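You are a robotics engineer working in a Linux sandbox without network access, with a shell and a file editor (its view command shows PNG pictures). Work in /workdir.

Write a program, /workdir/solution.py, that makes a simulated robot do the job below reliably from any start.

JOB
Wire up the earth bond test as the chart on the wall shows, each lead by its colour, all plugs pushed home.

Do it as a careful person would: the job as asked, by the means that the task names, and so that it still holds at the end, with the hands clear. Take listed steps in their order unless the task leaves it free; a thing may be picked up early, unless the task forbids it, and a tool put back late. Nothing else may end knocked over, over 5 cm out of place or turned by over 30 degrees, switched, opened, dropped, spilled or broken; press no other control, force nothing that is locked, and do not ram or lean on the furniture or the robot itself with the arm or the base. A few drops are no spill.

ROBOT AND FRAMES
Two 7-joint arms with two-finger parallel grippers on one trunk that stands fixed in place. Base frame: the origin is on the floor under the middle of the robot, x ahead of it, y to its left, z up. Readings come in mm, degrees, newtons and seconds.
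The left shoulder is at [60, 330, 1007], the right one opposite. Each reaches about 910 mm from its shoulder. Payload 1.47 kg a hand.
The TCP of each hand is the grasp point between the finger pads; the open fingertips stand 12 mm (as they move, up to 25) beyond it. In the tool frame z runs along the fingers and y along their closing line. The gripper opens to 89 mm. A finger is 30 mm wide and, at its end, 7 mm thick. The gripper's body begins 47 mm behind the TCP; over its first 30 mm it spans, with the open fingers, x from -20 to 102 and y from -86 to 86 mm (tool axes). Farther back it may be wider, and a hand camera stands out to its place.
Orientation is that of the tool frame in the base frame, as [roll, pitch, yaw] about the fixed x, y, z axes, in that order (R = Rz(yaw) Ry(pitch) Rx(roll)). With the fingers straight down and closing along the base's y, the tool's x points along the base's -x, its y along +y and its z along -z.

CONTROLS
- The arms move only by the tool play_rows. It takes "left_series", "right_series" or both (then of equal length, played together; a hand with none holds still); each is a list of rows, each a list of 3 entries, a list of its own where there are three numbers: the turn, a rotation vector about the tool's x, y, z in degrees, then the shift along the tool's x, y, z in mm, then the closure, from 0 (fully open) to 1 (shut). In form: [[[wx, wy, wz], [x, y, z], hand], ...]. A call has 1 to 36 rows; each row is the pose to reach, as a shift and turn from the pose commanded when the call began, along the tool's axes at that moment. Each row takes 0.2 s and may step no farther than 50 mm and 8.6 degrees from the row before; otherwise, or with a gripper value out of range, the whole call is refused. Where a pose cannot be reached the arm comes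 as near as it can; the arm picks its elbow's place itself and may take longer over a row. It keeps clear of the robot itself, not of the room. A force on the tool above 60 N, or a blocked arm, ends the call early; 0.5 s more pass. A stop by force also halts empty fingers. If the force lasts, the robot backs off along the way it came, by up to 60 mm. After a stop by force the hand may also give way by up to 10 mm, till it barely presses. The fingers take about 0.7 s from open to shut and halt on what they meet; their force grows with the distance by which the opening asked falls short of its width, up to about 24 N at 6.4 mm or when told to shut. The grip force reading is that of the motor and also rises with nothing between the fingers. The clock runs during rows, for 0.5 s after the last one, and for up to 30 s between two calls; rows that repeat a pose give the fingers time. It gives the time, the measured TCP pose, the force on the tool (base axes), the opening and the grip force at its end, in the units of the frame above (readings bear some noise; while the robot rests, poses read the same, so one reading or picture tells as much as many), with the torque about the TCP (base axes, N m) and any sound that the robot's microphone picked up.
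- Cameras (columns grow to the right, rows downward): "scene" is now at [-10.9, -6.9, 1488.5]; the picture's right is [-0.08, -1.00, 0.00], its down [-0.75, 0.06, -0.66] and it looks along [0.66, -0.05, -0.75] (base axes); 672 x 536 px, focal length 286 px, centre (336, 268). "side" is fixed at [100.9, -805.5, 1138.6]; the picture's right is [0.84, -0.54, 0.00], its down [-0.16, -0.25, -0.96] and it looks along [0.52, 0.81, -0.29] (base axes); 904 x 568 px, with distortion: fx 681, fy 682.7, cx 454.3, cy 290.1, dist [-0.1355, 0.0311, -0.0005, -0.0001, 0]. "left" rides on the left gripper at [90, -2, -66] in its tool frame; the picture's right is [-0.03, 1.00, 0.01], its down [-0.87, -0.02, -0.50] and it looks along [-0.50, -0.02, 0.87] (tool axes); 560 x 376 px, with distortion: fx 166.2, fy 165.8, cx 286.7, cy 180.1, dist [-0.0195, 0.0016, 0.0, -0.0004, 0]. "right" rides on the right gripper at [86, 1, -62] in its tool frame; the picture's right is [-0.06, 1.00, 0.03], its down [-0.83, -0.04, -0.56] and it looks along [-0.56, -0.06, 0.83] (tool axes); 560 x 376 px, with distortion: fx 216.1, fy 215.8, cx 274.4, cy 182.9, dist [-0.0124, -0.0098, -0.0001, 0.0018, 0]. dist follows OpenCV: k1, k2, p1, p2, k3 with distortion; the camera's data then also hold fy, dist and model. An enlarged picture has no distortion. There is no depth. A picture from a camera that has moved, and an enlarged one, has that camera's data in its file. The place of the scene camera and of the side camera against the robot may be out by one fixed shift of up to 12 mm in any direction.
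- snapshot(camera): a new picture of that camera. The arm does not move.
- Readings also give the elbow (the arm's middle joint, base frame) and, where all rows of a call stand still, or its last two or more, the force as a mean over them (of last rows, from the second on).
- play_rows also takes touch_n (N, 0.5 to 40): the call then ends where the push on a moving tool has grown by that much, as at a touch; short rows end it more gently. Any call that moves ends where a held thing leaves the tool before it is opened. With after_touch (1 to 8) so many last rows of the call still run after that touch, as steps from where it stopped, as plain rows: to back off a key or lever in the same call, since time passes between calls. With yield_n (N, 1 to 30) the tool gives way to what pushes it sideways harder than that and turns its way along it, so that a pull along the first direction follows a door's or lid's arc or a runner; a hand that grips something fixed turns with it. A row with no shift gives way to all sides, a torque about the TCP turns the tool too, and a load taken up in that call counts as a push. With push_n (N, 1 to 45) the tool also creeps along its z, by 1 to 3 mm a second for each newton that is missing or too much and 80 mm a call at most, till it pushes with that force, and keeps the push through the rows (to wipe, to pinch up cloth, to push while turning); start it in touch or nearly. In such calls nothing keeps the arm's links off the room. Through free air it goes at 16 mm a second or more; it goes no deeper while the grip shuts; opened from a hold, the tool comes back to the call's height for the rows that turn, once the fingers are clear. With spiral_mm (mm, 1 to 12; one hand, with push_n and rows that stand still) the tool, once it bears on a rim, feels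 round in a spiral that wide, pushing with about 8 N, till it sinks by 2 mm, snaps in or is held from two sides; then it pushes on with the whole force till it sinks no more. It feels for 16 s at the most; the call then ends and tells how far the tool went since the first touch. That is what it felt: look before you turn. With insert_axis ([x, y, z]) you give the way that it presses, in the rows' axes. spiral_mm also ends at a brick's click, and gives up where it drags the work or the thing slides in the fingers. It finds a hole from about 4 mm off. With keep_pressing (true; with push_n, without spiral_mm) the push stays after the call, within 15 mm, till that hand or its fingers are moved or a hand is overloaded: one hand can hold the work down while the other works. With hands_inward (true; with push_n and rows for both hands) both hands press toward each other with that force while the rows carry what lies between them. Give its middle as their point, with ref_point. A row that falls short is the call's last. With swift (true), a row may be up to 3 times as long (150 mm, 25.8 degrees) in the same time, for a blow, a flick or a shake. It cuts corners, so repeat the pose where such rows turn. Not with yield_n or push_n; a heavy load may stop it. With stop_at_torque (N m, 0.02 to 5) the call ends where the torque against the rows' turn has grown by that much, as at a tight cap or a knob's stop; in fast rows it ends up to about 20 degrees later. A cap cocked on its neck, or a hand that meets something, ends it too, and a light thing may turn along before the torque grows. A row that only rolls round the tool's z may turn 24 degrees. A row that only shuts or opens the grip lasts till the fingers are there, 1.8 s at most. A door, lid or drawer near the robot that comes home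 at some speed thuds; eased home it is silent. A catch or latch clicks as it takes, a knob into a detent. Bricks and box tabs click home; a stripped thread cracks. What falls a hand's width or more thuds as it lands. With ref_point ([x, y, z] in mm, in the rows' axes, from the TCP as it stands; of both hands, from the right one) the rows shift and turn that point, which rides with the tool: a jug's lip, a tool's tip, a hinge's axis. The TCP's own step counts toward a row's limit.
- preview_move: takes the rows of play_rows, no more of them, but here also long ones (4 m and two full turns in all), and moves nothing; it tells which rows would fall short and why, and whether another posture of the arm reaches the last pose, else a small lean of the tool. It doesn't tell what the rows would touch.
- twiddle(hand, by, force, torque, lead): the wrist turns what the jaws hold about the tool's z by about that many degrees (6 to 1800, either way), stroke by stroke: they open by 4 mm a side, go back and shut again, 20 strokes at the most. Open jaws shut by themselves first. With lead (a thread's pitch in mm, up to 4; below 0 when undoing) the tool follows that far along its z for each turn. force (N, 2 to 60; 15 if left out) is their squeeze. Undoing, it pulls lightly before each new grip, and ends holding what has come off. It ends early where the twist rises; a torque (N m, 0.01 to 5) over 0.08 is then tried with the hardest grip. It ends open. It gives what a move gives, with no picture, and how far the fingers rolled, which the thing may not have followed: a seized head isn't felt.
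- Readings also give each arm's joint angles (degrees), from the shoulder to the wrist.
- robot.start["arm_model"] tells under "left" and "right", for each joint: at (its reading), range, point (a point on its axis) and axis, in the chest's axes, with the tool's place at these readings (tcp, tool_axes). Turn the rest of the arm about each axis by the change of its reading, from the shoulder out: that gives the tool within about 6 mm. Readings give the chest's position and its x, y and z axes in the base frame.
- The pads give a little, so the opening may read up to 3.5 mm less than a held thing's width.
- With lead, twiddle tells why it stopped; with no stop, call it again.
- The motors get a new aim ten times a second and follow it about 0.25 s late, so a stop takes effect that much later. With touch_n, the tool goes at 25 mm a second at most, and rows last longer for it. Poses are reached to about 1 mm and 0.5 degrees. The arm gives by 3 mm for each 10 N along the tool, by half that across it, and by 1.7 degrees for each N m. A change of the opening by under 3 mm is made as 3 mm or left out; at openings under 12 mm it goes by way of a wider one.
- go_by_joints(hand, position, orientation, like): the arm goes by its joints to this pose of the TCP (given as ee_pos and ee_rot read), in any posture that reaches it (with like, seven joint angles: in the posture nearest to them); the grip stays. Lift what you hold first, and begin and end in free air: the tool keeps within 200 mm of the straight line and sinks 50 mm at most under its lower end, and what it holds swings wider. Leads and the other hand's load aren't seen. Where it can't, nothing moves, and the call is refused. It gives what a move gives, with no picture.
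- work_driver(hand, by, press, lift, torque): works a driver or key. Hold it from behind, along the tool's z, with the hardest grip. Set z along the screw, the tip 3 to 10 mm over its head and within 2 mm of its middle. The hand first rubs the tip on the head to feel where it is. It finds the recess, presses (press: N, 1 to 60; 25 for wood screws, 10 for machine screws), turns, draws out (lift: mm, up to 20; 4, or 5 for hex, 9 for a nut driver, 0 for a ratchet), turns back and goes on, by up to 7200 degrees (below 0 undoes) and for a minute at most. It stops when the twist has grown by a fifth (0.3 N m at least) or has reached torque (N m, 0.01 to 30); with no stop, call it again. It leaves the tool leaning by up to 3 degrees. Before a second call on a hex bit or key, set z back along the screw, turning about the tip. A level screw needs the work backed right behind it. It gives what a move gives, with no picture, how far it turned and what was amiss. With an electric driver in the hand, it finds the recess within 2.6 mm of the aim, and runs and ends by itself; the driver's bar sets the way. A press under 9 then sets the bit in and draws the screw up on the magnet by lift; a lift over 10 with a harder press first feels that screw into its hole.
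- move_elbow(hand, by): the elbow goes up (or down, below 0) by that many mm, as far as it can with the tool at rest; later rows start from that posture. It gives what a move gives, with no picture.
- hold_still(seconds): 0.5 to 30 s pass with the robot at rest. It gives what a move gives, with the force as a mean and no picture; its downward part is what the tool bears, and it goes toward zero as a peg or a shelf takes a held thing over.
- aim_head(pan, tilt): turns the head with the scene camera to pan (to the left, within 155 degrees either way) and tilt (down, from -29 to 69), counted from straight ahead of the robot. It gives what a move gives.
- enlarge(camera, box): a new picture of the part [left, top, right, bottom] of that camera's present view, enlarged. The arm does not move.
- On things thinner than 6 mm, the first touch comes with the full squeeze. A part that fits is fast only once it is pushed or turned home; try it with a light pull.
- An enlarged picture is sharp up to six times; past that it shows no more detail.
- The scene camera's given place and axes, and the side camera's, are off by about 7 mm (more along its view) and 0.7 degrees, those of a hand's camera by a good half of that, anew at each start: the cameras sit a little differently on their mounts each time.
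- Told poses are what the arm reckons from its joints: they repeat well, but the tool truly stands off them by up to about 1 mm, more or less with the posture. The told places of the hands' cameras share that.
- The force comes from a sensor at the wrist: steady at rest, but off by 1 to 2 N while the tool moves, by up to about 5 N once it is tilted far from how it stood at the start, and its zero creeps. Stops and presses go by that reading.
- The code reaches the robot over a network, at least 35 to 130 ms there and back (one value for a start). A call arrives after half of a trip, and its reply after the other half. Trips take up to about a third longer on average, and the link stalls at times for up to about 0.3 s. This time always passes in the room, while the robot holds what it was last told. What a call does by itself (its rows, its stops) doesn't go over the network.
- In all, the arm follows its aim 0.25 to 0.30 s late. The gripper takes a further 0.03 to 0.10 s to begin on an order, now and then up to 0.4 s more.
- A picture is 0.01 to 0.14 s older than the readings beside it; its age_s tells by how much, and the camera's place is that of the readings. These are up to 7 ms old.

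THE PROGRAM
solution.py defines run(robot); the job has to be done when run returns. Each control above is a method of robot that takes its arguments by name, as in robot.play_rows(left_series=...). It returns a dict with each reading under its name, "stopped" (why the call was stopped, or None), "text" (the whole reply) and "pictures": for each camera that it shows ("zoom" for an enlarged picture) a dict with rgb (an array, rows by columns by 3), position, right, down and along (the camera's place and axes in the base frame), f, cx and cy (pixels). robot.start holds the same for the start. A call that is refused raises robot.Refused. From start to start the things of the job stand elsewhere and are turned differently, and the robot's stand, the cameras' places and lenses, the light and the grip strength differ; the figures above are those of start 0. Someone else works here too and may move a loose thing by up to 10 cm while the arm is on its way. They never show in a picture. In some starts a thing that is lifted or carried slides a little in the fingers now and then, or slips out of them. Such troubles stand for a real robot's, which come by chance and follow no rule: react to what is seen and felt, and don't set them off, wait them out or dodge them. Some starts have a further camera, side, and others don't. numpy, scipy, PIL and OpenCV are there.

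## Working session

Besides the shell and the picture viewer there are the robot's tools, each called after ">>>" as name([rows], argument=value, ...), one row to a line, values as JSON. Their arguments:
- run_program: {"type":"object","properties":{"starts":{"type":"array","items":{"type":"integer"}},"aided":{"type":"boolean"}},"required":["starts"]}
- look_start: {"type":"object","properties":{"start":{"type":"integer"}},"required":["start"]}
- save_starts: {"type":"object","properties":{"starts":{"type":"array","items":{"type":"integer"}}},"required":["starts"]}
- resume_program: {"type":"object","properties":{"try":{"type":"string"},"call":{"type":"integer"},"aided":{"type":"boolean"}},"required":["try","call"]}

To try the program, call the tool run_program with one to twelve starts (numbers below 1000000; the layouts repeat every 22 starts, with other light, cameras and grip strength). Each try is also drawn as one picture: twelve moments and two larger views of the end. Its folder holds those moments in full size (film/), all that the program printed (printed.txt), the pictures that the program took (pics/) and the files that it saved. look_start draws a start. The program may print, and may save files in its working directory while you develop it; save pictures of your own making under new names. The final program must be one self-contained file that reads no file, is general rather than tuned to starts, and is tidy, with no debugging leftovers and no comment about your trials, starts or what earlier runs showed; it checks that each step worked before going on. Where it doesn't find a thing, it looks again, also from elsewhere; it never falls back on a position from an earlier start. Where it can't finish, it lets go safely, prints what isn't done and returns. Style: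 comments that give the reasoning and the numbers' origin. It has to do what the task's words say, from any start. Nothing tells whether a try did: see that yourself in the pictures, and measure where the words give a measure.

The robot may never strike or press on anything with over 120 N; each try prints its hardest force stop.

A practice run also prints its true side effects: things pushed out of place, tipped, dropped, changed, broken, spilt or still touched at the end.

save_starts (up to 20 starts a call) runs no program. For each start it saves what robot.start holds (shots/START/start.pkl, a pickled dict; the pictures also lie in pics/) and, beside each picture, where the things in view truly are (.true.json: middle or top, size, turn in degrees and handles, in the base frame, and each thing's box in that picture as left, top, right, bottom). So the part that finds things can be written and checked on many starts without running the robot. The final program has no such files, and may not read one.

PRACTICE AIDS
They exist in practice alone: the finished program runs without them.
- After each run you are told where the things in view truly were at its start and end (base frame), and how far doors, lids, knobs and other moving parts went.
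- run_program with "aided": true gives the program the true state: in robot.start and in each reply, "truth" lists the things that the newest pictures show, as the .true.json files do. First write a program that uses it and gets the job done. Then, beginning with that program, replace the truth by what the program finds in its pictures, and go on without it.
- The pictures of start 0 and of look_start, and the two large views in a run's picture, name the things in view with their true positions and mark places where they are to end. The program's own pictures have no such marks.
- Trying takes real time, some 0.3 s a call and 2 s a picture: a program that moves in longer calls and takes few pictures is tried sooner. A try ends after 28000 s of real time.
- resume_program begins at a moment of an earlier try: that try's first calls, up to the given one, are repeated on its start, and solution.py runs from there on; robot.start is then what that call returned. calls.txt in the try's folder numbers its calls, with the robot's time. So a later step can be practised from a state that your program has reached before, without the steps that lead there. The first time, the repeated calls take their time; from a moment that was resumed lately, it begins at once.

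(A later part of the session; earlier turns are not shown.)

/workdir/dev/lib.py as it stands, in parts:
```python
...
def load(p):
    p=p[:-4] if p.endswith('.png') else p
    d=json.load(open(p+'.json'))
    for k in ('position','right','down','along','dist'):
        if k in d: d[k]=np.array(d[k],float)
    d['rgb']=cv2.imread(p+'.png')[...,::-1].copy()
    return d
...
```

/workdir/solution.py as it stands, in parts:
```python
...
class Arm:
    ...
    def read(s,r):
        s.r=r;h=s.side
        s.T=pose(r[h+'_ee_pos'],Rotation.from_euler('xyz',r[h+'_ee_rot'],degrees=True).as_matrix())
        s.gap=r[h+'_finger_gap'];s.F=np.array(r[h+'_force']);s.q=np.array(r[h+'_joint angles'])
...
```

View /workdir/view/a.png

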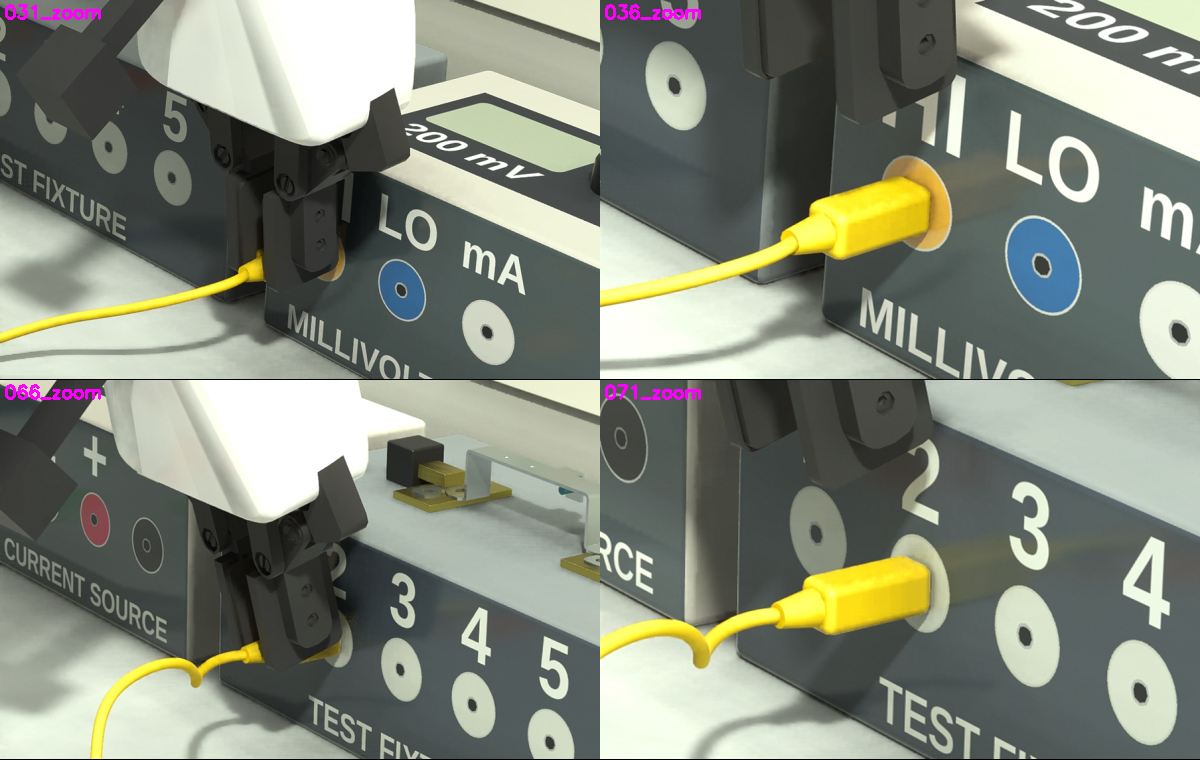

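```bash
cd /workdir; cat > src/10_geometry.py <<'E'
# ---------------------------------------------------------------- geometry

UP = np.array([0.0, 0.0, 1.0])


def turn(axis, degrees):
    """Rotation matrix about a unit axis."""
    return cv2.Rodrigues(np.radians(degrees) * np.asarray(axis, float))[0]


def turn_vector(matrix):
    """Rotation vector of a matrix, in degrees."""
    return Rotation.from_matrix(matrix).as_rotvec(degrees=True)


def turn_matrix(vector):
    """Matrix of a rotation vector in degrees."""
    return cv2.Rodrigues(np.radians(np.asarray(vector, float)))[0]


def pose(position, rotation=np.eye(3)):
    result = np.eye(4)
    result[:3, :3], result[:3, 3] = rotation, position
    return result


def level_pose(position, yaw):
    return pose(position, turn(UP, yaw))


def shifted(frame, shift):
    """The frame moved along the base axes."""
    return pose(frame[:3, 3] + shift, frame[:3, :3])


def apply(frame, points):
    return np.asarray(points, float) @ frame[:3, :3].T + frame[:3, 3]


def within(frame, points):
    """Base points in the frame's own axes."""
    return (np.asarray(points, float) - frame[:3, 3]) @ frame[:3, :3]


def yaw_of(frame):
    return np.degrees(np.arctan2(frame[1, 0], frame[0, 0]))


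def wrap(degrees):
    return (degrees + 180) % 360 - 180


def unit(vector):
    return vector / np.maximum(norm(vector, axis=-1, keepdims=True), 1e-9)


def grid(*axes):
    """All combinations of the given coordinates, one point a row."""
    return np.stack(np.meshgrid(*axes, indexing="ij"), -1).reshape(-1, len(axes)).astype(float)


def interpolate(start, goals, step, swing):
    """Poses from start through the goals, at most step mm and swing degrees apart."""
    poses = []
    for goal in goals:
        spin = turn_vector(start[:3, :3].T @ goal[:3, :3])
        shift = goal[:3, 3] - start[:3, 3]
        count = int(np.ceil(max(1, norm(shift) / step, norm(spin) / swing)))
        poses += [pose(start[:3, 3] + shift * part, start[:3, :3] @ turn_matrix(spin * part))
                  for part in np.arange(1, count + 1) / count]
        start = goal
    return poses


E
cat > src/20_kinematics.py <<'E'
# ---------------------------------------------------------------- the arms

class Kinematics:
    """One arm's joints, from the model that the robot gives.

    The wrist's roll has its dead zone just where the hand points along the forearm, which is the
    usual pose in this job. Swinging the elbow out turns the forearm and so moves that zone away.
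    """

    SWIVELS = (25, 40, 55, 70, 10, -10, -30)     # elbow out from upright, in order of preference

    def __init__(self, start, side):
        model = start["arm_model"][side]
        chest = pose(start["chest position"], np.array(start["chest axes"]).T)
        self.zero = np.array(model["at"])
        self.low, self.high = np.array(model["range"]).T
        self.points = apply(chest, model["point"])
        self.axes = unit(np.array(model["axis"]) @ chest[:3, :3].T)
        tool_axes = Rotation.from_matrix(np.array(model["tool_axes"]).T).as_matrix()
        self.tool = chest @ pose(model["tcp"], tool_axes)
        self.outward = 1 if side == "left" else -1

    def chain(self, joints):
        """Each joint's point and axis, and the tool's pose."""
        frame, points, axes = np.eye(4), [], []
        for point, axis, angle in zip(self.points, self.axes, joints - self.zero):
            points.append(apply(frame, point))
            axes.append(frame[:3, :3] @ axis)
            rotation = turn(axis, angle)
            frame = frame @ pose(point - rotation @ point, rotation)
        return np.array(points), np.array(axes), frame @ self.tool

    def solve(self, goal, swivel):
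        """Joint angles for a tool pose and an elbow swivel (Newton's method), or None."""
        shoulder = self.points[0]
        reach = goal[:3, 3] - shoulder
        bearing = -self.outward * np.degrees(np.arctan2(reach[1], reach[0]))
        # The first guess picks the branch: upper arm forward, elbow up and out, wrist not flipped.
        out = np.sign(swivel)
        joints = np.array([bearing - 40 * out, 45, 45 * out, 100, -30 * out, 55, 0.0])
        _, axes, tool = self.chain(joints)
        joints[6] = turn_vector(goal[:3, :3] @ tool[:3, :3].T) @ axes[6]
        for _ in range(25):
            points, axes, tool = self.chain(joints)
            line = unit(points[4] - shoulder)
            aside = self.outward * unit(np.cross(UP, line))
            elbow = points[3] - shoulder
            angle = np.arctan2(elbow @ aside, elbow @ unit(UP - line * line[2]))
            # Lengths are divided by the arm's scale of 300 mm so that they weigh like angles.
            error = np.r_[(goal[:3, 3] - tool[:3, 3]) / 300,
                          np.radians(turn_vector(goal[:3, :3] @ tool[:3, :3].T)),
                          np.radians(swivel) - angle]
            if norm(error[:6]) < 1e-3 and abs(error[6]) < 0.02:
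                return wrap(joints)
            jacobian = np.vstack([np.cross(axes, tool[:3, 3] - points).T / 300, axes.T,
                                  np.r_[-self.outward * axes[:3] @ line, np.zeros(4)]])
            change = jacobian.T @ np.linalg.solve(jacobian @ jacobian.T + 1e-4 * np.eye(7), error)
            joints = joints + np.degrees(change) * min(1, 0.5 / np.abs(change).max())
            joints[3] = max(joints[3], 26)       # the elbow is straight at about 23 degrees
        return None

    def posture(self, goal, roll=None):
        """Comfortable joint angles for a pose, or None.

        With roll, the wrist must be able to get there from that angle without crossing its dead zone.
        """
        for margin in (20, 6):
            for swivel in self.SWIVELS:
                joints = self.solve(goal, swivel)
                if joints is None:
                    if swivel == self.SWIVELS[0]:
                        return None
                    continue
                room = np.minimum(joints - self.low, self.high - joints)
                if (room.min() > 4 and room[6] > margin and joints[3] > 38
                        and (roll is None or abs(joints[6] - roll) < 150)):
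                    return joints
        return None


E
cat > src/00_head.py <<'E'
import itertools

import cv2
import numpy as np
from numpy.linalg import inv, norm
from scipy import ndimage
from scipy.optimize import least_squares, minimize
from scipy.spatial.transform import Rotation

E
cat src/00_head.py src/10_geometry.py src/20_kinematics.py - > solution.py <<'E'
def hand_pose(p,yaw,lean=0): return pose(p,turn(UP,yaw)@turn([0,1,0],-lean)@np.diag([-1.,1,-1]))
def run(robot):
    import time
    for side,s in (('left',1),('right',-1)):
        K=Kinematics(robot.start,side)
        T=hand_pose([330,s*560,1060],s*55)
        t=time.time();q=K.posture(T);t=time.time()-t
        r=robot.go_by_joints(hand=side,position=T[:3,3].tolist(),orientation=Rotation.from_matrix(T[:3,:3]).as_euler('xyz',degrees=True).tolist(),like=q.tolist())
        print(q.round(),r[side+'_joint angles'],r['time'],round(t,3))
    robot.aim_head(pan=3,tilt=48)
    p=robot.snapshot(camera='scene')['pictures']['scene'];k=p['f']/290
    for b in ([-200,-50,10,120],[-10,-50,200,120],[-140,-150,140,50]):
        robot.enlarge(camera='scene',box=[int(336+b[0]*k),int(268+b[1]*k),int(336+b[2]*k),int(268+b[3]*k)])
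E
python3 - <<'E'
import pickle
exec(open('solution.py').read())
d=pickle.load(open('shots/0/start.pkl','rb'))
for side,s in (('left',1),('right',-1)):
    K=Kinematics(d,side)
    print(K.posture(hand_pose([330,s*560,1060],s*55)).round())
    for p in ([400,330,770],[550,330,770],[700,330,770],[400,0,770],[600,0,770],[700,0,810],[740,50,810],[550,-200,770],[600,600,770]):
        o=[]
        for yaw in (-90,-60,-40,-20,0,20,60,120):
            q=K.posture(hand_pose(np.multiply(p,[1,s,1]),yaw*s,8),-120)
            o.append(None if q is None else (int(q[1]),int(q[3]),int(q[5]),int(q[6])))
        if s<0: print(p,o)
E
```

```text
[-158.   39.  135.  124.  -27.   87. -139.]
[-158.   39.  135.  124.  -27.   87. -139.]
[400, 330, 770] [None, None, None, (40, 155, 37, -152), (25, 157, 26, -135), (25, 156, 29, -111), (24, 153, 36, -70), (25, 148, 43, -19)]
[550, 330, 770] [None, None, None, (58, 124, 53, -154), (32, 128, 31, -144), (32, 127, 34, -121), (32, 123, 41, -80), (34, 117, 51, -27)]
[700, 330, 770] [None, None, None, (65, 88, 59, -167), (56, 89, 51, -150), (48, 90, 45, -135), (49, 85, 52, -94), (54, 73, 65, -40)]
[400, 0, 770] [None, (44, 129, 41, -153), (31, 131, 31, -138), (31, 130, 34, -115), (31, 128, 38, -94), (31, 126, 41, -75), (32, 122, 48, -40), (34, 117, 51, 9)]
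[600, 0, 770] [None, None, (65, 90, 59, -154), (47, 93, 43, -144), (47, 91, 46, -122), (48, 89, 50, -101), (51, 82, 58, -64), (55, 71, 68, -11)]
[700, 0, 810] [None, None, None, (64, 59, 63, -153), (59, 58, 61, -137), (61, 54, 65, -117), None, None]
[740, 50, 810] [None, None, None, (63, 51, 62, -166), (64, 49, 64, -145), (66, 44, 68, -125), None, None]
[550, -200, 770] [None, None, (67, 59, 60, -153), (63, 58, 57, -137), (65, 53, 62, -116), (68, 46, 67, -98), None, None]
[600, 600, 770] [None, None, None, None, (74, 97, 67, -168), (52, 100, 48, -153), (43, 99, 44, -117), (46, 91, 56, -59)]
```

>>> run_program(starts=[1,2,3,4,5,9,10,12,14,16,20,21])

```text
start 1: the program ran to its end; ended at 12 s after 7 calls; force stops 0; side effects: none; picture: runs/007_start1/film.png
truly, at the start (base frame, mm): green lead middle [446.0, 297.0, 734.0]; green plug middle [487.0, 259.0, 738.0], turned -160.0 degrees; green plug middle [551.0, 226.0, 738.0], turned -99.0 degrees; red lead middle [518.0, 34.0, 735.0]; red plug middle [611.0, 66.0, 738.0], turned -83.0 degrees; red plug middle [628.0, 40.0, 738.0], turned -75.0 degrees; black lead middle [568.0, -37.0, 736.0]; black plug middle [632.0, -50.0, 738.0], turned -137.0 degrees; black plug middle [682.0, -117.0, 738.0], turned -128.0 degrees; yellow lead middle [513.0, -135.0, 735.0]; yellow plug middle [630.0, -136.0, 738.0], turned -65.0 degrees; yellow plug middle [579.0, -205.0, 738.0], turned -133.0 degrees; blue lead middle [657.0, -445.0, 734.0]; blue plug middle [704.0, -335.0, 738.0], turned -28.0 degrees; blue plug middle [747.0, -393.0, 738.0], turned -31.0 degrees
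truly, at the end (base frame, mm): green lead middle [446.0, 297.0, 734.0]; green plug middle [487.0, 259.0, 738.0], turned -160.0 degrees; green plug middle [551.0, 226.0, 738.0], turned -99.0 degrees; red lead middle [518.0, 34.0, 735.0]; red plug middle [611.0, 66.0, 738.0], turned -83.0 degrees; red plug middle [628.0, 40.0, 738.0], turned -75.0 degrees; black lead middle [568.0, -37.0, 736.0]; black plug middle [632.0, -50.0, 738.0], turned -137.0 degrees; black plug middle [682.0, -117.0, 738.0], turned -128.0 degrees; yellow lead middle [513.0, -135.0, 735.0]; yellow plug middle [630.0, -136.0, 738.0], turned -65.0 degrees; yellow plug middle [579.0, -205.0, 738.0], turned -133.0 degrees; blue lead middle [657.0, -445.0, 734.0]; blue plug middle [704.0, -335.0, 738.0], turned -28.0 degrees; blue plug middle [747.0, -393.0, 738.0], turned -31.0 degrees; card cover middle [447.0, 695.0, 746.0], turned -100.0 degrees
[-158.   39.  135.  124.  -27.   87. -139.] [-152.0, 43.3, 132.2, 123.3, -30.5, 89.0, -135.3] 4.8 0.005
[-158.   39.  135.  124.  -27.   87. -139.] [-152.0, 43.3, 132.3, 123.3, -30.6, 89.1, -135.1] 10.0 0.004

start 2: the program ran to its end; ended at 11 s after 7 calls; force stops 0; side effects: none; picture: runs/007_start2/film.png
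truly, at the start (base frame, mm): green lead middle [423.0, 368.0, 745.0]; green plug middle [549.0, 371.0, 748.0], turned -102.0 degrees; green plug middle [490.0, 275.0, 748.0], turned -131.0 degrees; red lead middle [378.0, 125.0, 746.0]; red plug middle [412.0, 212.0, 748.0], turned -17.0 degrees; red plug middle [450.0, 209.0, 748.0], turned -38.0 degrees; black lead middle [418.0, 102.0, 745.0]; black plug middle [485.0, 138.0, 748.0], turned -75.0 degrees; black plug middle [547.0, 124.0, 748.0], turned -77.0 degrees; yellow lead middle [413.0, -123.0, 745.0]; yellow plug middle [499.0, -49.0, 748.0], turned -52.0 degrees; yellow plug middle [515.0, -106.0, 748.0], turned -63.0 degrees; blue lead middle [508.0, -219.0, 745.0]; blue plug middle [586.0, -222.0, 748.0], turned -115.0 degrees; blue plug middle [629.0, -260.0, 748.0], turned -103.0 degrees
truly, at the end (base frame, mm): green lead middle [423.0, 368.0, 745.0]; green plug middle [549.0, 371.0, 748.0], turned -102.0 degrees; green plug middle [490.0, 275.0, 748.0], turned -131.0 degrees; red lead middle [378.0, 125.0, 746.0]; red plug middle [412.0, 212.0, 748.0], turned -17.0 degrees; red plug middle [450.0, 209.0, 748.0], turned -38.0 degrees; black lead middle [418.0, 102.0, 745.0]; black plug middle [485.0, 138.0, 748.0], turned -75.0 degrees; black plug middle [547.0, 124.0, 748.0], turned -77.0 degrees; yellow lead middle [413.0, -123.0, 745.0]; yellow plug middle [499.0, -49.0, 748.0], turned -52.0 degrees; yellow plug middle [515.0, -106.0, 748.0], turned -63.0 degrees; blue lead middle [508.0, -219.0, 745.0]; blue plug middle [586.0, -222.0, 748.0], turned -115.0 degrees; blue plug middle [629.0, -260.0, 748.0], turned -103.0 degrees; round brush middle [409.0, -528.0, 792.0], turned -147.0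 degrees
[-158.   39.  135.  124.  -27.   87. -139.] [-152.2, 43.2, 132.3, 123.3, -30.5, 88.9, -135.5] 5.0 0.005
[-158.   39.  135.  124.  -27.   87. -139.] [-151.9, 43.2, 132.2, 123.1, -30.4, 89.3, -135.1] 9.9 0.004

start 3: the program ran to its end; ended at 12 s after 7 calls; force stops 0; side effects: none; picture: runs/007_start3/film.png
truly, at the start (base frame, mm): green lead middle [444.0, 284.0, 750.0]; green plug middle [551.0, 359.0, 754.0], turned -72.0 degrees; green plug middle [521.0, 264.0, 754.0], turned -41.0 degrees; red lead middle [498.0, 144.0, 756.0]; red plug middle [525.0, 87.0, 754.0], turned -171.0 degrees; red plug middle [591.0, 65.0, 755.0], turned -132.0 degrees; black lead middle [461.0, -75.0, 750.0]; black plug middle [551.0, -14.0, 754.0], turned -71.0 degrees; black plug middle [569.0, -67.0, 754.0], turned -71.0 degrees; yellow lead middle [378.0, -53.0, 751.0]; yellow plug middle [441.0, -65.0, 754.0], turned -148.0 degrees; yellow plug middle [482.0, -93.0, 754.0], turned -83.0 degrees; blue lead middle [510.0, -276.0, 750.0]; blue plug middle [568.0, -318.0, 754.0], turned -157.0 degrees; blue plug middle [576.0, -394.0, 754.0], turned -152.0 degrees
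truly, at the end (base frame, mm): green lead middle [444.0, 284.0, 750.0]; green plug middle [551.0, 359.0, 754.0], turned -72.0 degrees; green plug middle [521.0, 264.0, 754.0], turned -41.0 degrees; red lead middle [498.0, 144.0, 756.0]; red plug middle [525.0, 87.0, 754.0], turned -171.0 degrees; red plug middle [591.0, 65.0, 755.0], turned -132.0 degrees; black lead middle [461.0, -75.0, 750.0]; black plug middle [551.0, -14.0, 754.0], turned -71.0 degrees; black plug middle [569.0, -67.0, 754.0], turned -71.0 degrees; yellow lead middle [378.0, -53.0, 751.0]; yellow plug middle [441.0, -65.0, 754.0], turned -148.0 degrees; yellow plug middle [482.0, -93.0, 754.0], turned -83.0 degrees; blue lead middle [510.0, -276.0, 750.0]; blue plug middle [568.0, -318.0, 754.0], turned -157.0 degrees; blue plug middle [576.0, -394.0, 754.0], turned -152.0 degrees; round brush middle [398.0, -632.0, 797.0], turned -87.0 degrees
[-158.   39.  135.  124.  -27.   87. -139.] [-152.0, 43.1, 132.3, 123.2, -30.5, 89.2, -135.2] 5.2 0.005
[-158.   39.  135.  124.  -27.   87. -139.] [-151.9, 43.2, 132.3, 123.3, -30.6, 89.2, -135.3] 10.7 0.004

start 4: the program ran to its end; ended at 11 s after 7 calls; force stops 0; side effects: none; picture: runs/007_start4/film.png
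truly, at the start (base frame, mm): green lead middle [357.0, 411.0, 741.0]; green plug middle [439.0, 481.0, 744.0], turned -64.0 degrees; green plug middle [463.0, 431.0, 744.0], turned -64.0 degrees; red lead middle [361.0, 340.0, 743.0]; red plug middle [476.0, 387.0, 745.0], turned -113.0 degrees; red plug middle [456.0, 290.0, 744.0], turned -91.0 degrees; black lead middle [430.0, 213.0, 741.0]; black plug middle [554.0, 245.0, 744.0], turned -84.0 degrees; black plug middle [512.0, 145.0, 744.0], turned -125.0 degrees; yellow lead middle [459.0, -61.0, 741.0]; yellow plug middle [577.0, -21.0, 744.0], turned -86.0 degrees; yellow plug middle [546.0, -82.0, 744.0], turned -78.0 degrees; blue lead middle [465.0, -253.0, 741.0]; blue plug middle [507.0, -138.0, 744.0], turned -26.0 degrees; blue plug middle [592.0, -248.0, 744.0], turned -79.0 degrees
truly, at the end (base frame, mm): green lead middle [357.0, 411.0, 741.0]; green plug middle [439.0, 481.0, 744.0], turned -64.0 degrees; green plug middle [463.0, 431.0, 744.0], turned -64.0 degrees; red lead middle [361.0, 340.0, 743.0]; red plug middle [476.0, 387.0, 745.0], turned -113.0 degrees; red plug middle [456.0, 290.0, 744.0], turned -91.0 degrees; black lead middle [430.0, 213.0, 741.0]; black plug middle [554.0, 245.0, 744.0], turned -84.0 degrees; black plug middle [512.0, 145.0, 744.0], turned -125.0 degrees; yellow lead middle [459.0, -61.0, 741.0]; yellow plug middle [577.0, -21.0, 744.0], turned -86.0 degrees; yellow plug middle [546.0, -82.0, 744.0], turned -78.0 degrees; blue lead middle [465.0, -253.0, 741.0]; blue plug middle [507.0, -138.0, 744.0], turned -26.0 degrees; blue plug middle [592.0, -248.0, 744.0], turned -79.0 degrees; round brush middle [395.0, -588.0, 788.0], turned -67.0 degrees
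[-158.   39.  135.  124.  -27.   87. -139.] [-151.9, 43.3, 132.1, 123.1, -30.3, 89.2, -135.5] 4.5 0.005
[-158.   39.  135.  124.  -27.   87. -139.] [-151.9, 43.3, 132.2, 123.2, -30.6, 89.2, -135.4] 9.6 0.006

start 5: the program ran to its end; ended at 13 s after 7 calls; force stops 0; side effects: none; picture: runs/007_start5/film.png
truly, at the start (base frame, mm): green lead middle [464.0, 326.0, 752.0]; green plug middle [563.0, 306.0, 756.0], turned -97.0 degrees; green plug middle [550.0, 280.0, 756.0], turned -103.0 degrees; red lead middle [485.0, 163.0, 752.0]; red plug middle [594.0, 147.0, 756.0], turned -134.0 degrees; red plug middle [566.0, 84.0, 756.0], turned -111.0 degrees; black lead middle [361.0, 3.0, 753.0]; black plug middle [475.0, 10.0, 756.0], turned -111.0 degrees; black plug middle [441.0, -12.0, 756.0], turned -74.0 degrees; yellow lead middle [353.0, -94.0, 753.0]; yellow plug middle [437.0, -158.0, 756.0], turned -128.0 degrees; yellow plug middle [402.0, -180.0, 756.0], turned -127.0 degrees; blue lead middle [343.0, -297.0, 752.0]; blue plug middle [481.0, -263.0, 756.0], turned -104.0 degrees; blue plug middle [410.0, -378.0, 756.0], turned -110.0 degrees
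truly, at the end (base frame, mm): green lead middle [464.0, 326.0, 752.0]; green plug middle [563.0, 306.0, 756.0], turned -97.0 degrees; green plug middle [550.0, 280.0, 756.0], turned -103.0 degrees; red lead middle [485.0, 163.0, 752.0]; red plug middle [594.0, 147.0, 756.0], turned -134.0 degrees; red plug middle [566.0, 84.0, 756.0], turned -111.0 degrees; black lead middle [361.0, 3.0, 753.0]; black plug middle [475.0, 10.0, 756.0], turned -111.0 degrees; black plug middle [441.0, -12.0, 756.0], turned -74.0 degrees; yellow lead middle [353.0, -94.0, 753.0]; yellow plug middle [437.0, -158.0, 756.0], turned -128.0 degrees; yellow plug middle [402.0, -180.0, 756.0], turned -127.0 degrees; blue lead middle [343.0, -297.0, 752.0]; blue plug middle [481.0, -263.0, 756.0], turned -104.0 degrees; blue plug middle [410.0, -378.0, 756.0], turned -110.0 degrees; cleaner bottle middle [421.0, -571.0, 803.0], turned -59.0 degrees
[-158.   39.  135.  124.  -27.   87. -139.] [-152.1, 43.5, 132.4, 123.5, -30.7, 89.0, -135.2] 5.6 0.005
[-158.   39.  135.  124.  -27.   87. -139.] [-152.0, 43.3, 132.1, 123.2, -30.3, 89.1, -135.4] 11.2 0.004

start 9: the program ran to its end; ended at 11 s after 7 calls; force stops 0; side effects: none; picture: runs/007_start9/film.png
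truly, at the start (base frame, mm): green lead middle [452.0, 518.0, 734.0]; green plug middle [547.0, 536.0, 738.0], turned -139.0 degrees; green plug middle [545.0, 463.0, 738.0], turned -92.0 degrees; red lead middle [517.0, 247.0, 734.0]; red plug middle [575.0, 376.0, 738.0], turned -32.0 degrees; red plug middle [627.0, 242.0, 738.0], turned -53.0 degrees; black lead middle [496.0, 197.0, 736.0]; black plug middle [598.0, 109.0, 738.0], turned -132.0 degrees; black plug middle [510.0, 116.0, 738.0], turned -165.0 degrees; yellow lead middle [534.0, -36.0, 734.0]; yellow plug middle [645.0, -44.0, 738.0], turned -111.0 degrees; yellow plug middle [618.0, -107.0, 738.0], turned -103.0 degrees; blue lead middle [430.0, -264.0, 731.0]; blue plug middle [505.0, -160.0, 738.0], turned -55.0 degrees; blue plug middle [517.0, -243.0, 738.0], turned -47.0 degrees
truly, at the end (base frame, mm): green lead middle [452.0, 518.0, 734.0]; green plug middle [547.0, 536.0, 738.0], turned -139.0 degrees; green plug middle [545.0, 463.0, 738.0], turned -92.0 degrees; red lead middle [517.0, 247.0, 734.0]; red plug middle [575.0, 376.0, 738.0], turned -32.0 degrees; red plug middle [627.0, 242.0, 738.0], turned -53.0 degrees; black lead middle [496.0, 197.0, 736.0]; black plug middle [598.0, 109.0, 738.0], turned -132.0 degrees; black plug middle [510.0, 116.0, 738.0], turned -165.0 degrees; yellow lead middle [534.0, -36.0, 734.0]; yellow plug middle [645.0, -44.0, 738.0], turned -111.0 degrees; yellow plug middle [618.0, -107.0, 738.0], turned -103.0 degrees; blue lead middle [430.0, -264.0, 731.0]; blue plug middle [505.0, -160.0, 738.0], turned -55.0 degrees; blue plug middle [517.0, -243.0, 738.0], turned -47.0 degrees; round brush middle [499.0, -548.0, 787.0], turned -87.0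 degrees
[-158.   39.  135.  124.  -27.   87. -139.] [-152.1, 43.4, 132.3, 123.3, -30.5, 89.1, -135.1] 4.7 0.005
[-158.   39.  135.  124.  -27.   87. -139.] [-151.6, 43.3, 132.0, 123.1, -30.7, 89.3, -135.4] 9.2 0.004

start 10: the program ran to its end; ended at 12 s after 7 calls; force stops 0; side effects: none; picture: runs/007_start10/film.png
truly, at the start (base frame, mm): green lead middle [492.0, 507.0, 744.0]; green plug middle [558.0, 578.0, 747.0], turned -70.0 degrees; green plug middle [604.0, 540.0, 747.0], turned -40.0 degrees; red lead middle [536.0, 392.0, 745.0]; red plug middle [640.0, 445.0, 747.0], turned -101.0 degrees; red plug middle [646.0, 327.0, 747.0], turned -104.0 degrees; black lead middle [558.0, 46.0, 744.0]; black plug middle [633.0, 74.0, 747.0], turned -96.0 degrees; black plug middle [676.0, 57.0, 747.0], turned -76.0 degrees; yellow lead middle [447.0, 103.0, 743.0]; yellow plug middle [560.0, 165.0, 747.0], turned -56.0 degrees; yellow plug middle [534.0, 74.0, 747.0], turned -86.0 degrees; blue lead middle [647.0, -221.0, 744.0]; blue plug middle [732.0, -161.0, 747.0], turned -83.0 degrees; blue plug middle [764.0, -224.0, 747.0], turned -66.0 degrees
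truly, at the end (base frame, mm): green lead middle [492.0, 507.0, 744.0]; green plug middle [558.0, 578.0, 747.0], turned -70.0 degrees; green plug middle [604.0, 540.0, 747.0], turned -40.0 degrees; red lead middle [536.0, 392.0, 745.0]; red plug middle [640.0, 445.0, 747.0], turned -101.0 degrees; red plug middle [646.0, 327.0, 747.0], turned -104.0 degrees; black lead middle [558.0, 46.0, 744.0]; black plug middle [633.0, 74.0, 747.0], turned -96.0 degrees; black plug middle [676.0, 57.0, 747.0], turned -76.0 degrees; yellow lead middle [447.0, 103.0, 743.0]; yellow plug middle [560.0, 165.0, 747.0], turned -56.0 degrees; yellow plug middle [534.0, 74.0, 747.0], turned -86.0 degrees; blue lead middle [647.0, -221.0, 744.0]; blue plug middle [732.0, -161.0, 747.0], turned -83.0 degrees; blue plug middle [764.0, -224.0, 747.0], turned -66.0 degrees; round brush middle [585.0, -557.0, 795.0], turned -65.0 degrees
[-158.   39.  135.  124.  -27.   87. -139.] [-151.8, 43.1, 132.0, 123.0, -30.4, 89.2, -135.2] 6.3 0.005
[-158.   39.  135.  124.  -27.   87. -139.] [-152.0, 43.3, 132.4, 123.2, -30.7, 89.3, -135.0] 10.6 0.005

start 12: the program ran to its end; ended at 12 s after 7 calls; force stops 0; side effects: none; picture: runs/007_start12/film.png
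truly, at the start (base frame, mm): green lead middle [570.0, 324.0, 745.0]; green plug middle [618.0, 399.0, 748.0], turned -89.0 degrees; green plug middle [718.0, 332.0, 748.0], turned -56.0 degrees; red lead middle [459.0, 180.0, 745.0]; red plug middle [569.0, 237.0, 748.0], turned -87.0 degrees; red plug middle [549.0, 176.0, 748.0], turned -51.0 degrees; black lead middle [480.0, -16.0, 746.0]; black plug middle [539.0, 56.0, 748.0], turned -71.0 degrees; black plug middle [593.0, 0.0, 748.0], turned -81.0 degrees; yellow lead middle [485.0, -93.0, 745.0]; yellow plug middle [597.0, -34.0, 748.0], turned -70.0 degrees; yellow plug middle [580.0, -114.0, 748.0], turned -76.0 degrees; blue lead middle [484.0, -297.0, 745.0]; blue plug middle [576.0, -233.0, 748.0], turned -57.0 degrees; blue plug middle [588.0, -326.0, 748.0], turned -74.0 degrees
truly, at the end (base frame, mm): green lead middle [570.0, 324.0, 745.0]; green plug middle [618.0, 399.0, 748.0], turned -89.0 degrees; green plug middle [718.0, 332.0, 748.0], turned -56.0 degrees; red lead middle [459.0, 180.0, 745.0]; red plug middle [569.0, 237.0, 748.0], turned -87.0 degrees; red plug middle [549.0, 176.0, 748.0], turned -51.0 degrees; black lead middle [480.0, -16.0, 746.0]; black plug middle [539.0, 56.0, 748.0], turned -71.0 degrees; black plug middle [593.0, 0.0, 748.0], turned -81.0 degrees; yellow lead middle [485.0, -93.0, 745.0]; yellow plug middle [597.0, -34.0, 748.0], turned -70.0 degrees; yellow plug middle [580.0, -114.0, 748.0], turned -76.0 degrees; blue lead middle [484.0, -297.0, 745.0]; blue plug middle [576.0, -233.0, 748.0], turned -57.0 degrees; blue plug middle [588.0, -326.0, 748.0], turned -74.0 degrees; card cover middle [393.0, 748.0, 757.0], turned -83.0 degrees
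[-158.   39.  135.  124.  -27.   87. -139.] [-151.9, 43.2, 132.1, 123.1, -30.4, 89.1, -135.1] 5.0 0.005
[-158.   39.  135.  124.  -27.   87. -139.] [-151.9, 43.1, 132.2, 123.1, -30.5, 89.2, -135.3] 10.1 0.005

start 14: the program ran to its end; ended at 11 s after 7 calls; force stops 0; side effects: none; picture: runs/007_start14/film.png
truly, at the start (base frame, mm): green lead middle [527.0, 584.0, 746.0]; green plug middle [643.0, 598.0, 750.0], turned -83.0 degrees; green plug middle [613.0, 533.0, 750.0], turned -109.0 degrees; red lead middle [396.0, 215.0, 747.0]; red plug middle [488.0, 300.0, 750.0], turned -67.0 degrees; red plug middle [495.0, 200.0, 750.0], turned -63.0 degrees; black lead middle [468.0, 219.0, 746.0]; black plug middle [596.0, 223.0, 750.0], turned -91.0 degrees; black plug middle [520.0, 125.0, 750.0], turned -150.0 degrees; yellow lead middle [470.0, -18.0, 746.0]; yellow plug middle [599.0, 64.0, 750.0], turned -57.0 degrees; yellow plug middle [550.0, -92.0, 750.0], turned -105.0 degrees; blue lead middle [596.0, -323.0, 746.0]; blue plug middle [638.0, -230.0, 750.0], turned -53.0 degrees; blue plug middle [716.0, -280.0, 750.0], turned -39.0 degrees
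truly, at the end (base frame, mm): green lead middle [527.0, 584.0, 746.0]; green plug middle [643.0, 598.0, 750.0], turned -83.0 degrees; green plug middle [613.0, 533.0, 750.0], turned -109.0 degrees; red lead middle [396.0, 215.0, 747.0]; red plug middle [488.0, 300.0, 750.0], turned -67.0 degrees; red plug middle [495.0, 200.0, 750.0], turned -63.0 degrees; black lead middle [468.0, 219.0, 746.0]; black plug middle [596.0, 223.0, 750.0], turned -91.0 degrees; black plug middle [520.0, 125.0, 750.0], turned -150.0 degrees; yellow lead middle [470.0, -18.0, 746.0]; yellow plug middle [599.0, 64.0, 750.0], turned -57.0 degrees; yellow plug middle [550.0, -92.0, 750.0], turned -105.0 degrees; blue lead middle [596.0, -323.0, 746.0]; blue plug middle [638.0, -230.0, 750.0], turned -53.0 degrees; blue plug middle [716.0, -280.0, 750.0], turned -39.0 degrees; round brush middle [517.0, -488.0, 797.0], turned -93.0 degrees
[-158.   39.  135.  124.  -27.   87. -139.] [-152.1, 43.3, 132.4, 123.2, -30.5, 89.2, -135.4] 5.4 0.006
[-158.   39.  135.  124.  -27.   87. -139.] [-151.9, 43.2, 132.2, 123.1, -30.3, 89.3, -135.3] 9.9 0.005

start 16: the program ran to its end; ended at 11 s after 7 calls; force stops 0; side effects: none; picture: runs/007_start16/film.png
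truly, at the start (base frame, mm): green lead middle [586.0, 442.0, 733.0]; green plug middle [694.0, 520.0, 737.0], turned -73.0 degrees; green plug middle [684.0, 413.0, 737.0], turned -56.0 degrees; red lead middle [444.0, 263.0, 733.0]; red plug middle [532.0, 243.0, 737.0], turned -114.0 degrees; red plug middle [550.0, 225.0, 737.0], turned -97.0 degrees; black lead middle [467.0, -12.0, 733.0]; black plug middle [587.0, 40.0, 737.0], turned -70.0 degrees; black plug middle [554.0, -22.0, 737.0], turned -83.0 degrees; yellow lead middle [474.0, -178.0, 733.0]; yellow plug middle [581.0, -144.0, 737.0], turned -75.0 degrees; yellow plug middle [578.0, -242.0, 737.0], turned -109.0 degrees; blue lead middle [431.0, -163.0, 735.0]; blue plug middle [460.0, -174.0, 737.0], turned 174.0 degrees; blue plug middle [513.0, -292.0, 737.0], turned -166.0 degrees
truly, at the end (base frame, mm): green lead middle [586.0, 442.0, 733.0]; green plug middle [694.0, 520.0, 737.0], turned -73.0 degrees; green plug middle [684.0, 413.0, 737.0], turned -56.0 degrees; red lead middle [444.0, 263.0, 733.0]; red plug middle [532.0, 243.0, 737.0], turned -114.0 degrees; red plug middle [550.0, 225.0, 737.0], turned -97.0 degrees; black lead middle [467.0, -12.0, 733.0]; black plug middle [587.0, 40.0, 737.0], turned -70.0 degrees; black plug middle [554.0, -22.0, 737.0], turned -83.0 degrees; yellow lead middle [474.0, -178.0, 733.0]; yellow plug middle [581.0, -144.0, 737.0], turned -75.0 degrees; yellow plug middle [578.0, -242.0, 737.0], turned -109.0 degrees; blue lead middle [431.0, -163.0, 735.0]; blue plug middle [460.0, -174.0, 737.0], turned 174.0 degrees; blue plug middle [513.0, -292.0, 737.0], turned -166.0 degrees; round brush middle [354.0, -631.0, 783.0], turned -59.0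 degrees
[-158.   39.  135.  124.  -27.   87. -139.] [-152.1, 43.5, 132.3, 123.4, -30.5, 89.0, -135.2] 4.7 0.01
[-158.   39.  135.  124.  -27.   87. -139.] [-151.9, 43.4, 132.2, 123.3, -30.7, 89.2, -135.4] 9.7 0.004

start 20: the program ran to its end; ended at 11 s after 7 calls; force stops 0; side effects: none; picture: runs/007_start20/film.png
truly, at the start (base frame, mm): green lead middle [405.0, 313.0, 737.0]; green plug middle [454.0, 435.0, 741.0], turned -50.0 degrees; green plug middle [526.0, 322.0, 741.0], turned -49.0 degrees; red lead middle [372.0, 160.0, 740.0]; red plug middle [492.0, 156.0, 742.0], turned -74.0 degrees; red plug middle [450.0, 172.0, 741.0], turned -82.0 degrees; black lead middle [427.0, 98.0, 738.0]; black plug middle [552.0, 60.0, 741.0], turned -120.0 degrees; black plug middle [511.0, 58.0, 741.0], turned -106.0 degrees; yellow lead middle [385.0, -7.0, 737.0]; yellow plug middle [512.0, 15.0, 741.0], turned -82.0 degrees; yellow plug middle [456.0, -47.0, 741.0], turned -88.0 degrees; blue lead middle [345.0, -239.0, 736.0]; blue plug middle [464.0, -158.0, 741.0], turned -57.0 degrees; blue plug middle [422.0, -267.0, 741.0], turned -82.0 degrees
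truly, at the end (base frame, mm): green lead middle [405.0, 313.0, 737.0]; green plug middle [454.0, 435.0, 741.0], turned -50.0 degrees; green plug middle [526.0, 322.0, 741.0], turned -49.0 degrees; red lead middle [372.0, 160.0, 740.0]; red plug middle [492.0, 156.0, 742.0], turned -74.0 degrees; red plug middle [450.0, 172.0, 741.0], turned -82.0 degrees; black lead middle [427.0, 98.0, 738.0]; black plug middle [552.0, 60.0, 741.0], turned -120.0 degrees; black plug middle [511.0, 58.0, 741.0], turned -106.0 degrees; yellow lead middle [385.0, -7.0, 737.0]; yellow plug middle [512.0, 15.0, 741.0], turned -82.0 degrees; yellow plug middle [456.0, -47.0, 741.0], turned -88.0 degrees; blue lead middle [345.0, -239.0, 736.0]; blue plug middle [464.0, -158.0, 741.0], turned -57.0 degrees; blue plug middle [422.0, -267.0, 741.0], turned -82.0 degrees; round brush middle [438.0, -498.0, 787.0], turned -145.0 degrees
[-158.   39.  135.  124.  -27.   87. -139.] [-151.7, 43.4, 132.2, 123.1, -30.7, 89.3, -135.2] 4.5 0.005
[-158.   39.  135.  124.  -27.   87. -139.] [-151.8, 43.3, 132.0, 123.1, -30.5, 89.2, -135.4] 9.1 0.004

start 21: the program ran to its end; ended at 11 s after 7 calls; force stops 0; side effects: none; picture: runs/007_start21/film.png
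truly, at the start (base frame, mm): green lead middle [510.0, 316.0, 751.0]; green plug middle [575.0, 391.0, 754.0], turned -87.0 degrees; green plug middle [648.0, 298.0, 754.0], turned -80.0 degrees; red lead middle [443.0, 49.0, 751.0]; red plug middle [557.0, 133.0, 754.0], turned -71.0 degrees; red plug middle [530.0, 37.0, 754.0], turned -47.0 degrees; black lead middle [435.0, -118.0, 751.0]; black plug middle [499.0, -31.0, 754.0], turned -51.0 degrees; black plug middle [534.0, -74.0, 754.0], turned -51.0 degrees; yellow lead middle [454.0, -193.0, 753.0]; yellow plug middle [560.0, -186.0, 754.0], turned -113.0 degrees; yellow plug middle [550.0, -215.0, 754.0], turned -81.0 degrees; blue lead middle [525.0, -435.0, 751.0]; blue plug middle [629.0, -476.0, 754.0], turned -128.0 degrees; blue plug middle [605.0, -483.0, 754.0], turned -111.0 degrees
truly, at the end (base frame, mm): green lead middle [510.0, 316.0, 751.0]; green plug middle [575.0, 391.0, 754.0], turned -87.0 degrees; green plug middle [648.0, 298.0, 754.0], turned -80.0 degrees; red lead middle [443.0, 49.0, 751.0]; red plug middle [557.0, 133.0, 754.0], turned -71.0 degrees; red plug middle [530.0, 37.0, 754.0], turned -47.0 degrees; black lead middle [435.0, -118.0, 751.0]; black plug middle [499.0, -31.0, 754.0], turned -51.0 degrees; black plug middle [534.0, -74.0, 754.0], turned -51.0 degrees; yellow lead middle [454.0, -193.0, 753.0]; yellow plug middle [560.0, -186.0, 754.0], turned -113.0 degrees; yellow plug middle [550.0, -215.0, 754.0], turned -81.0 degrees; blue lead middle [525.0, -435.0, 751.0]; blue plug middle [629.0, -476.0, 754.0], turned -128.0 degrees; blue plug middle [605.0, -483.0, 754.0], turned -111.0 degrees; round brush middle [465.0, -724.0, 798.0], turned -33.0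 degrees
[-158.   39.  135.  124.  -27.   87. -139.] [-152.1, 43.3, 132.2, 123.2, -30.4, 89.1, -135.3] 4.8 0.012
[-158.   39.  135.  124.  -27.   87. -139.] [-151.7, 43.4, 132.2, 123.2, -30.8, 89.3, -135.1] 9.7 0.005
```

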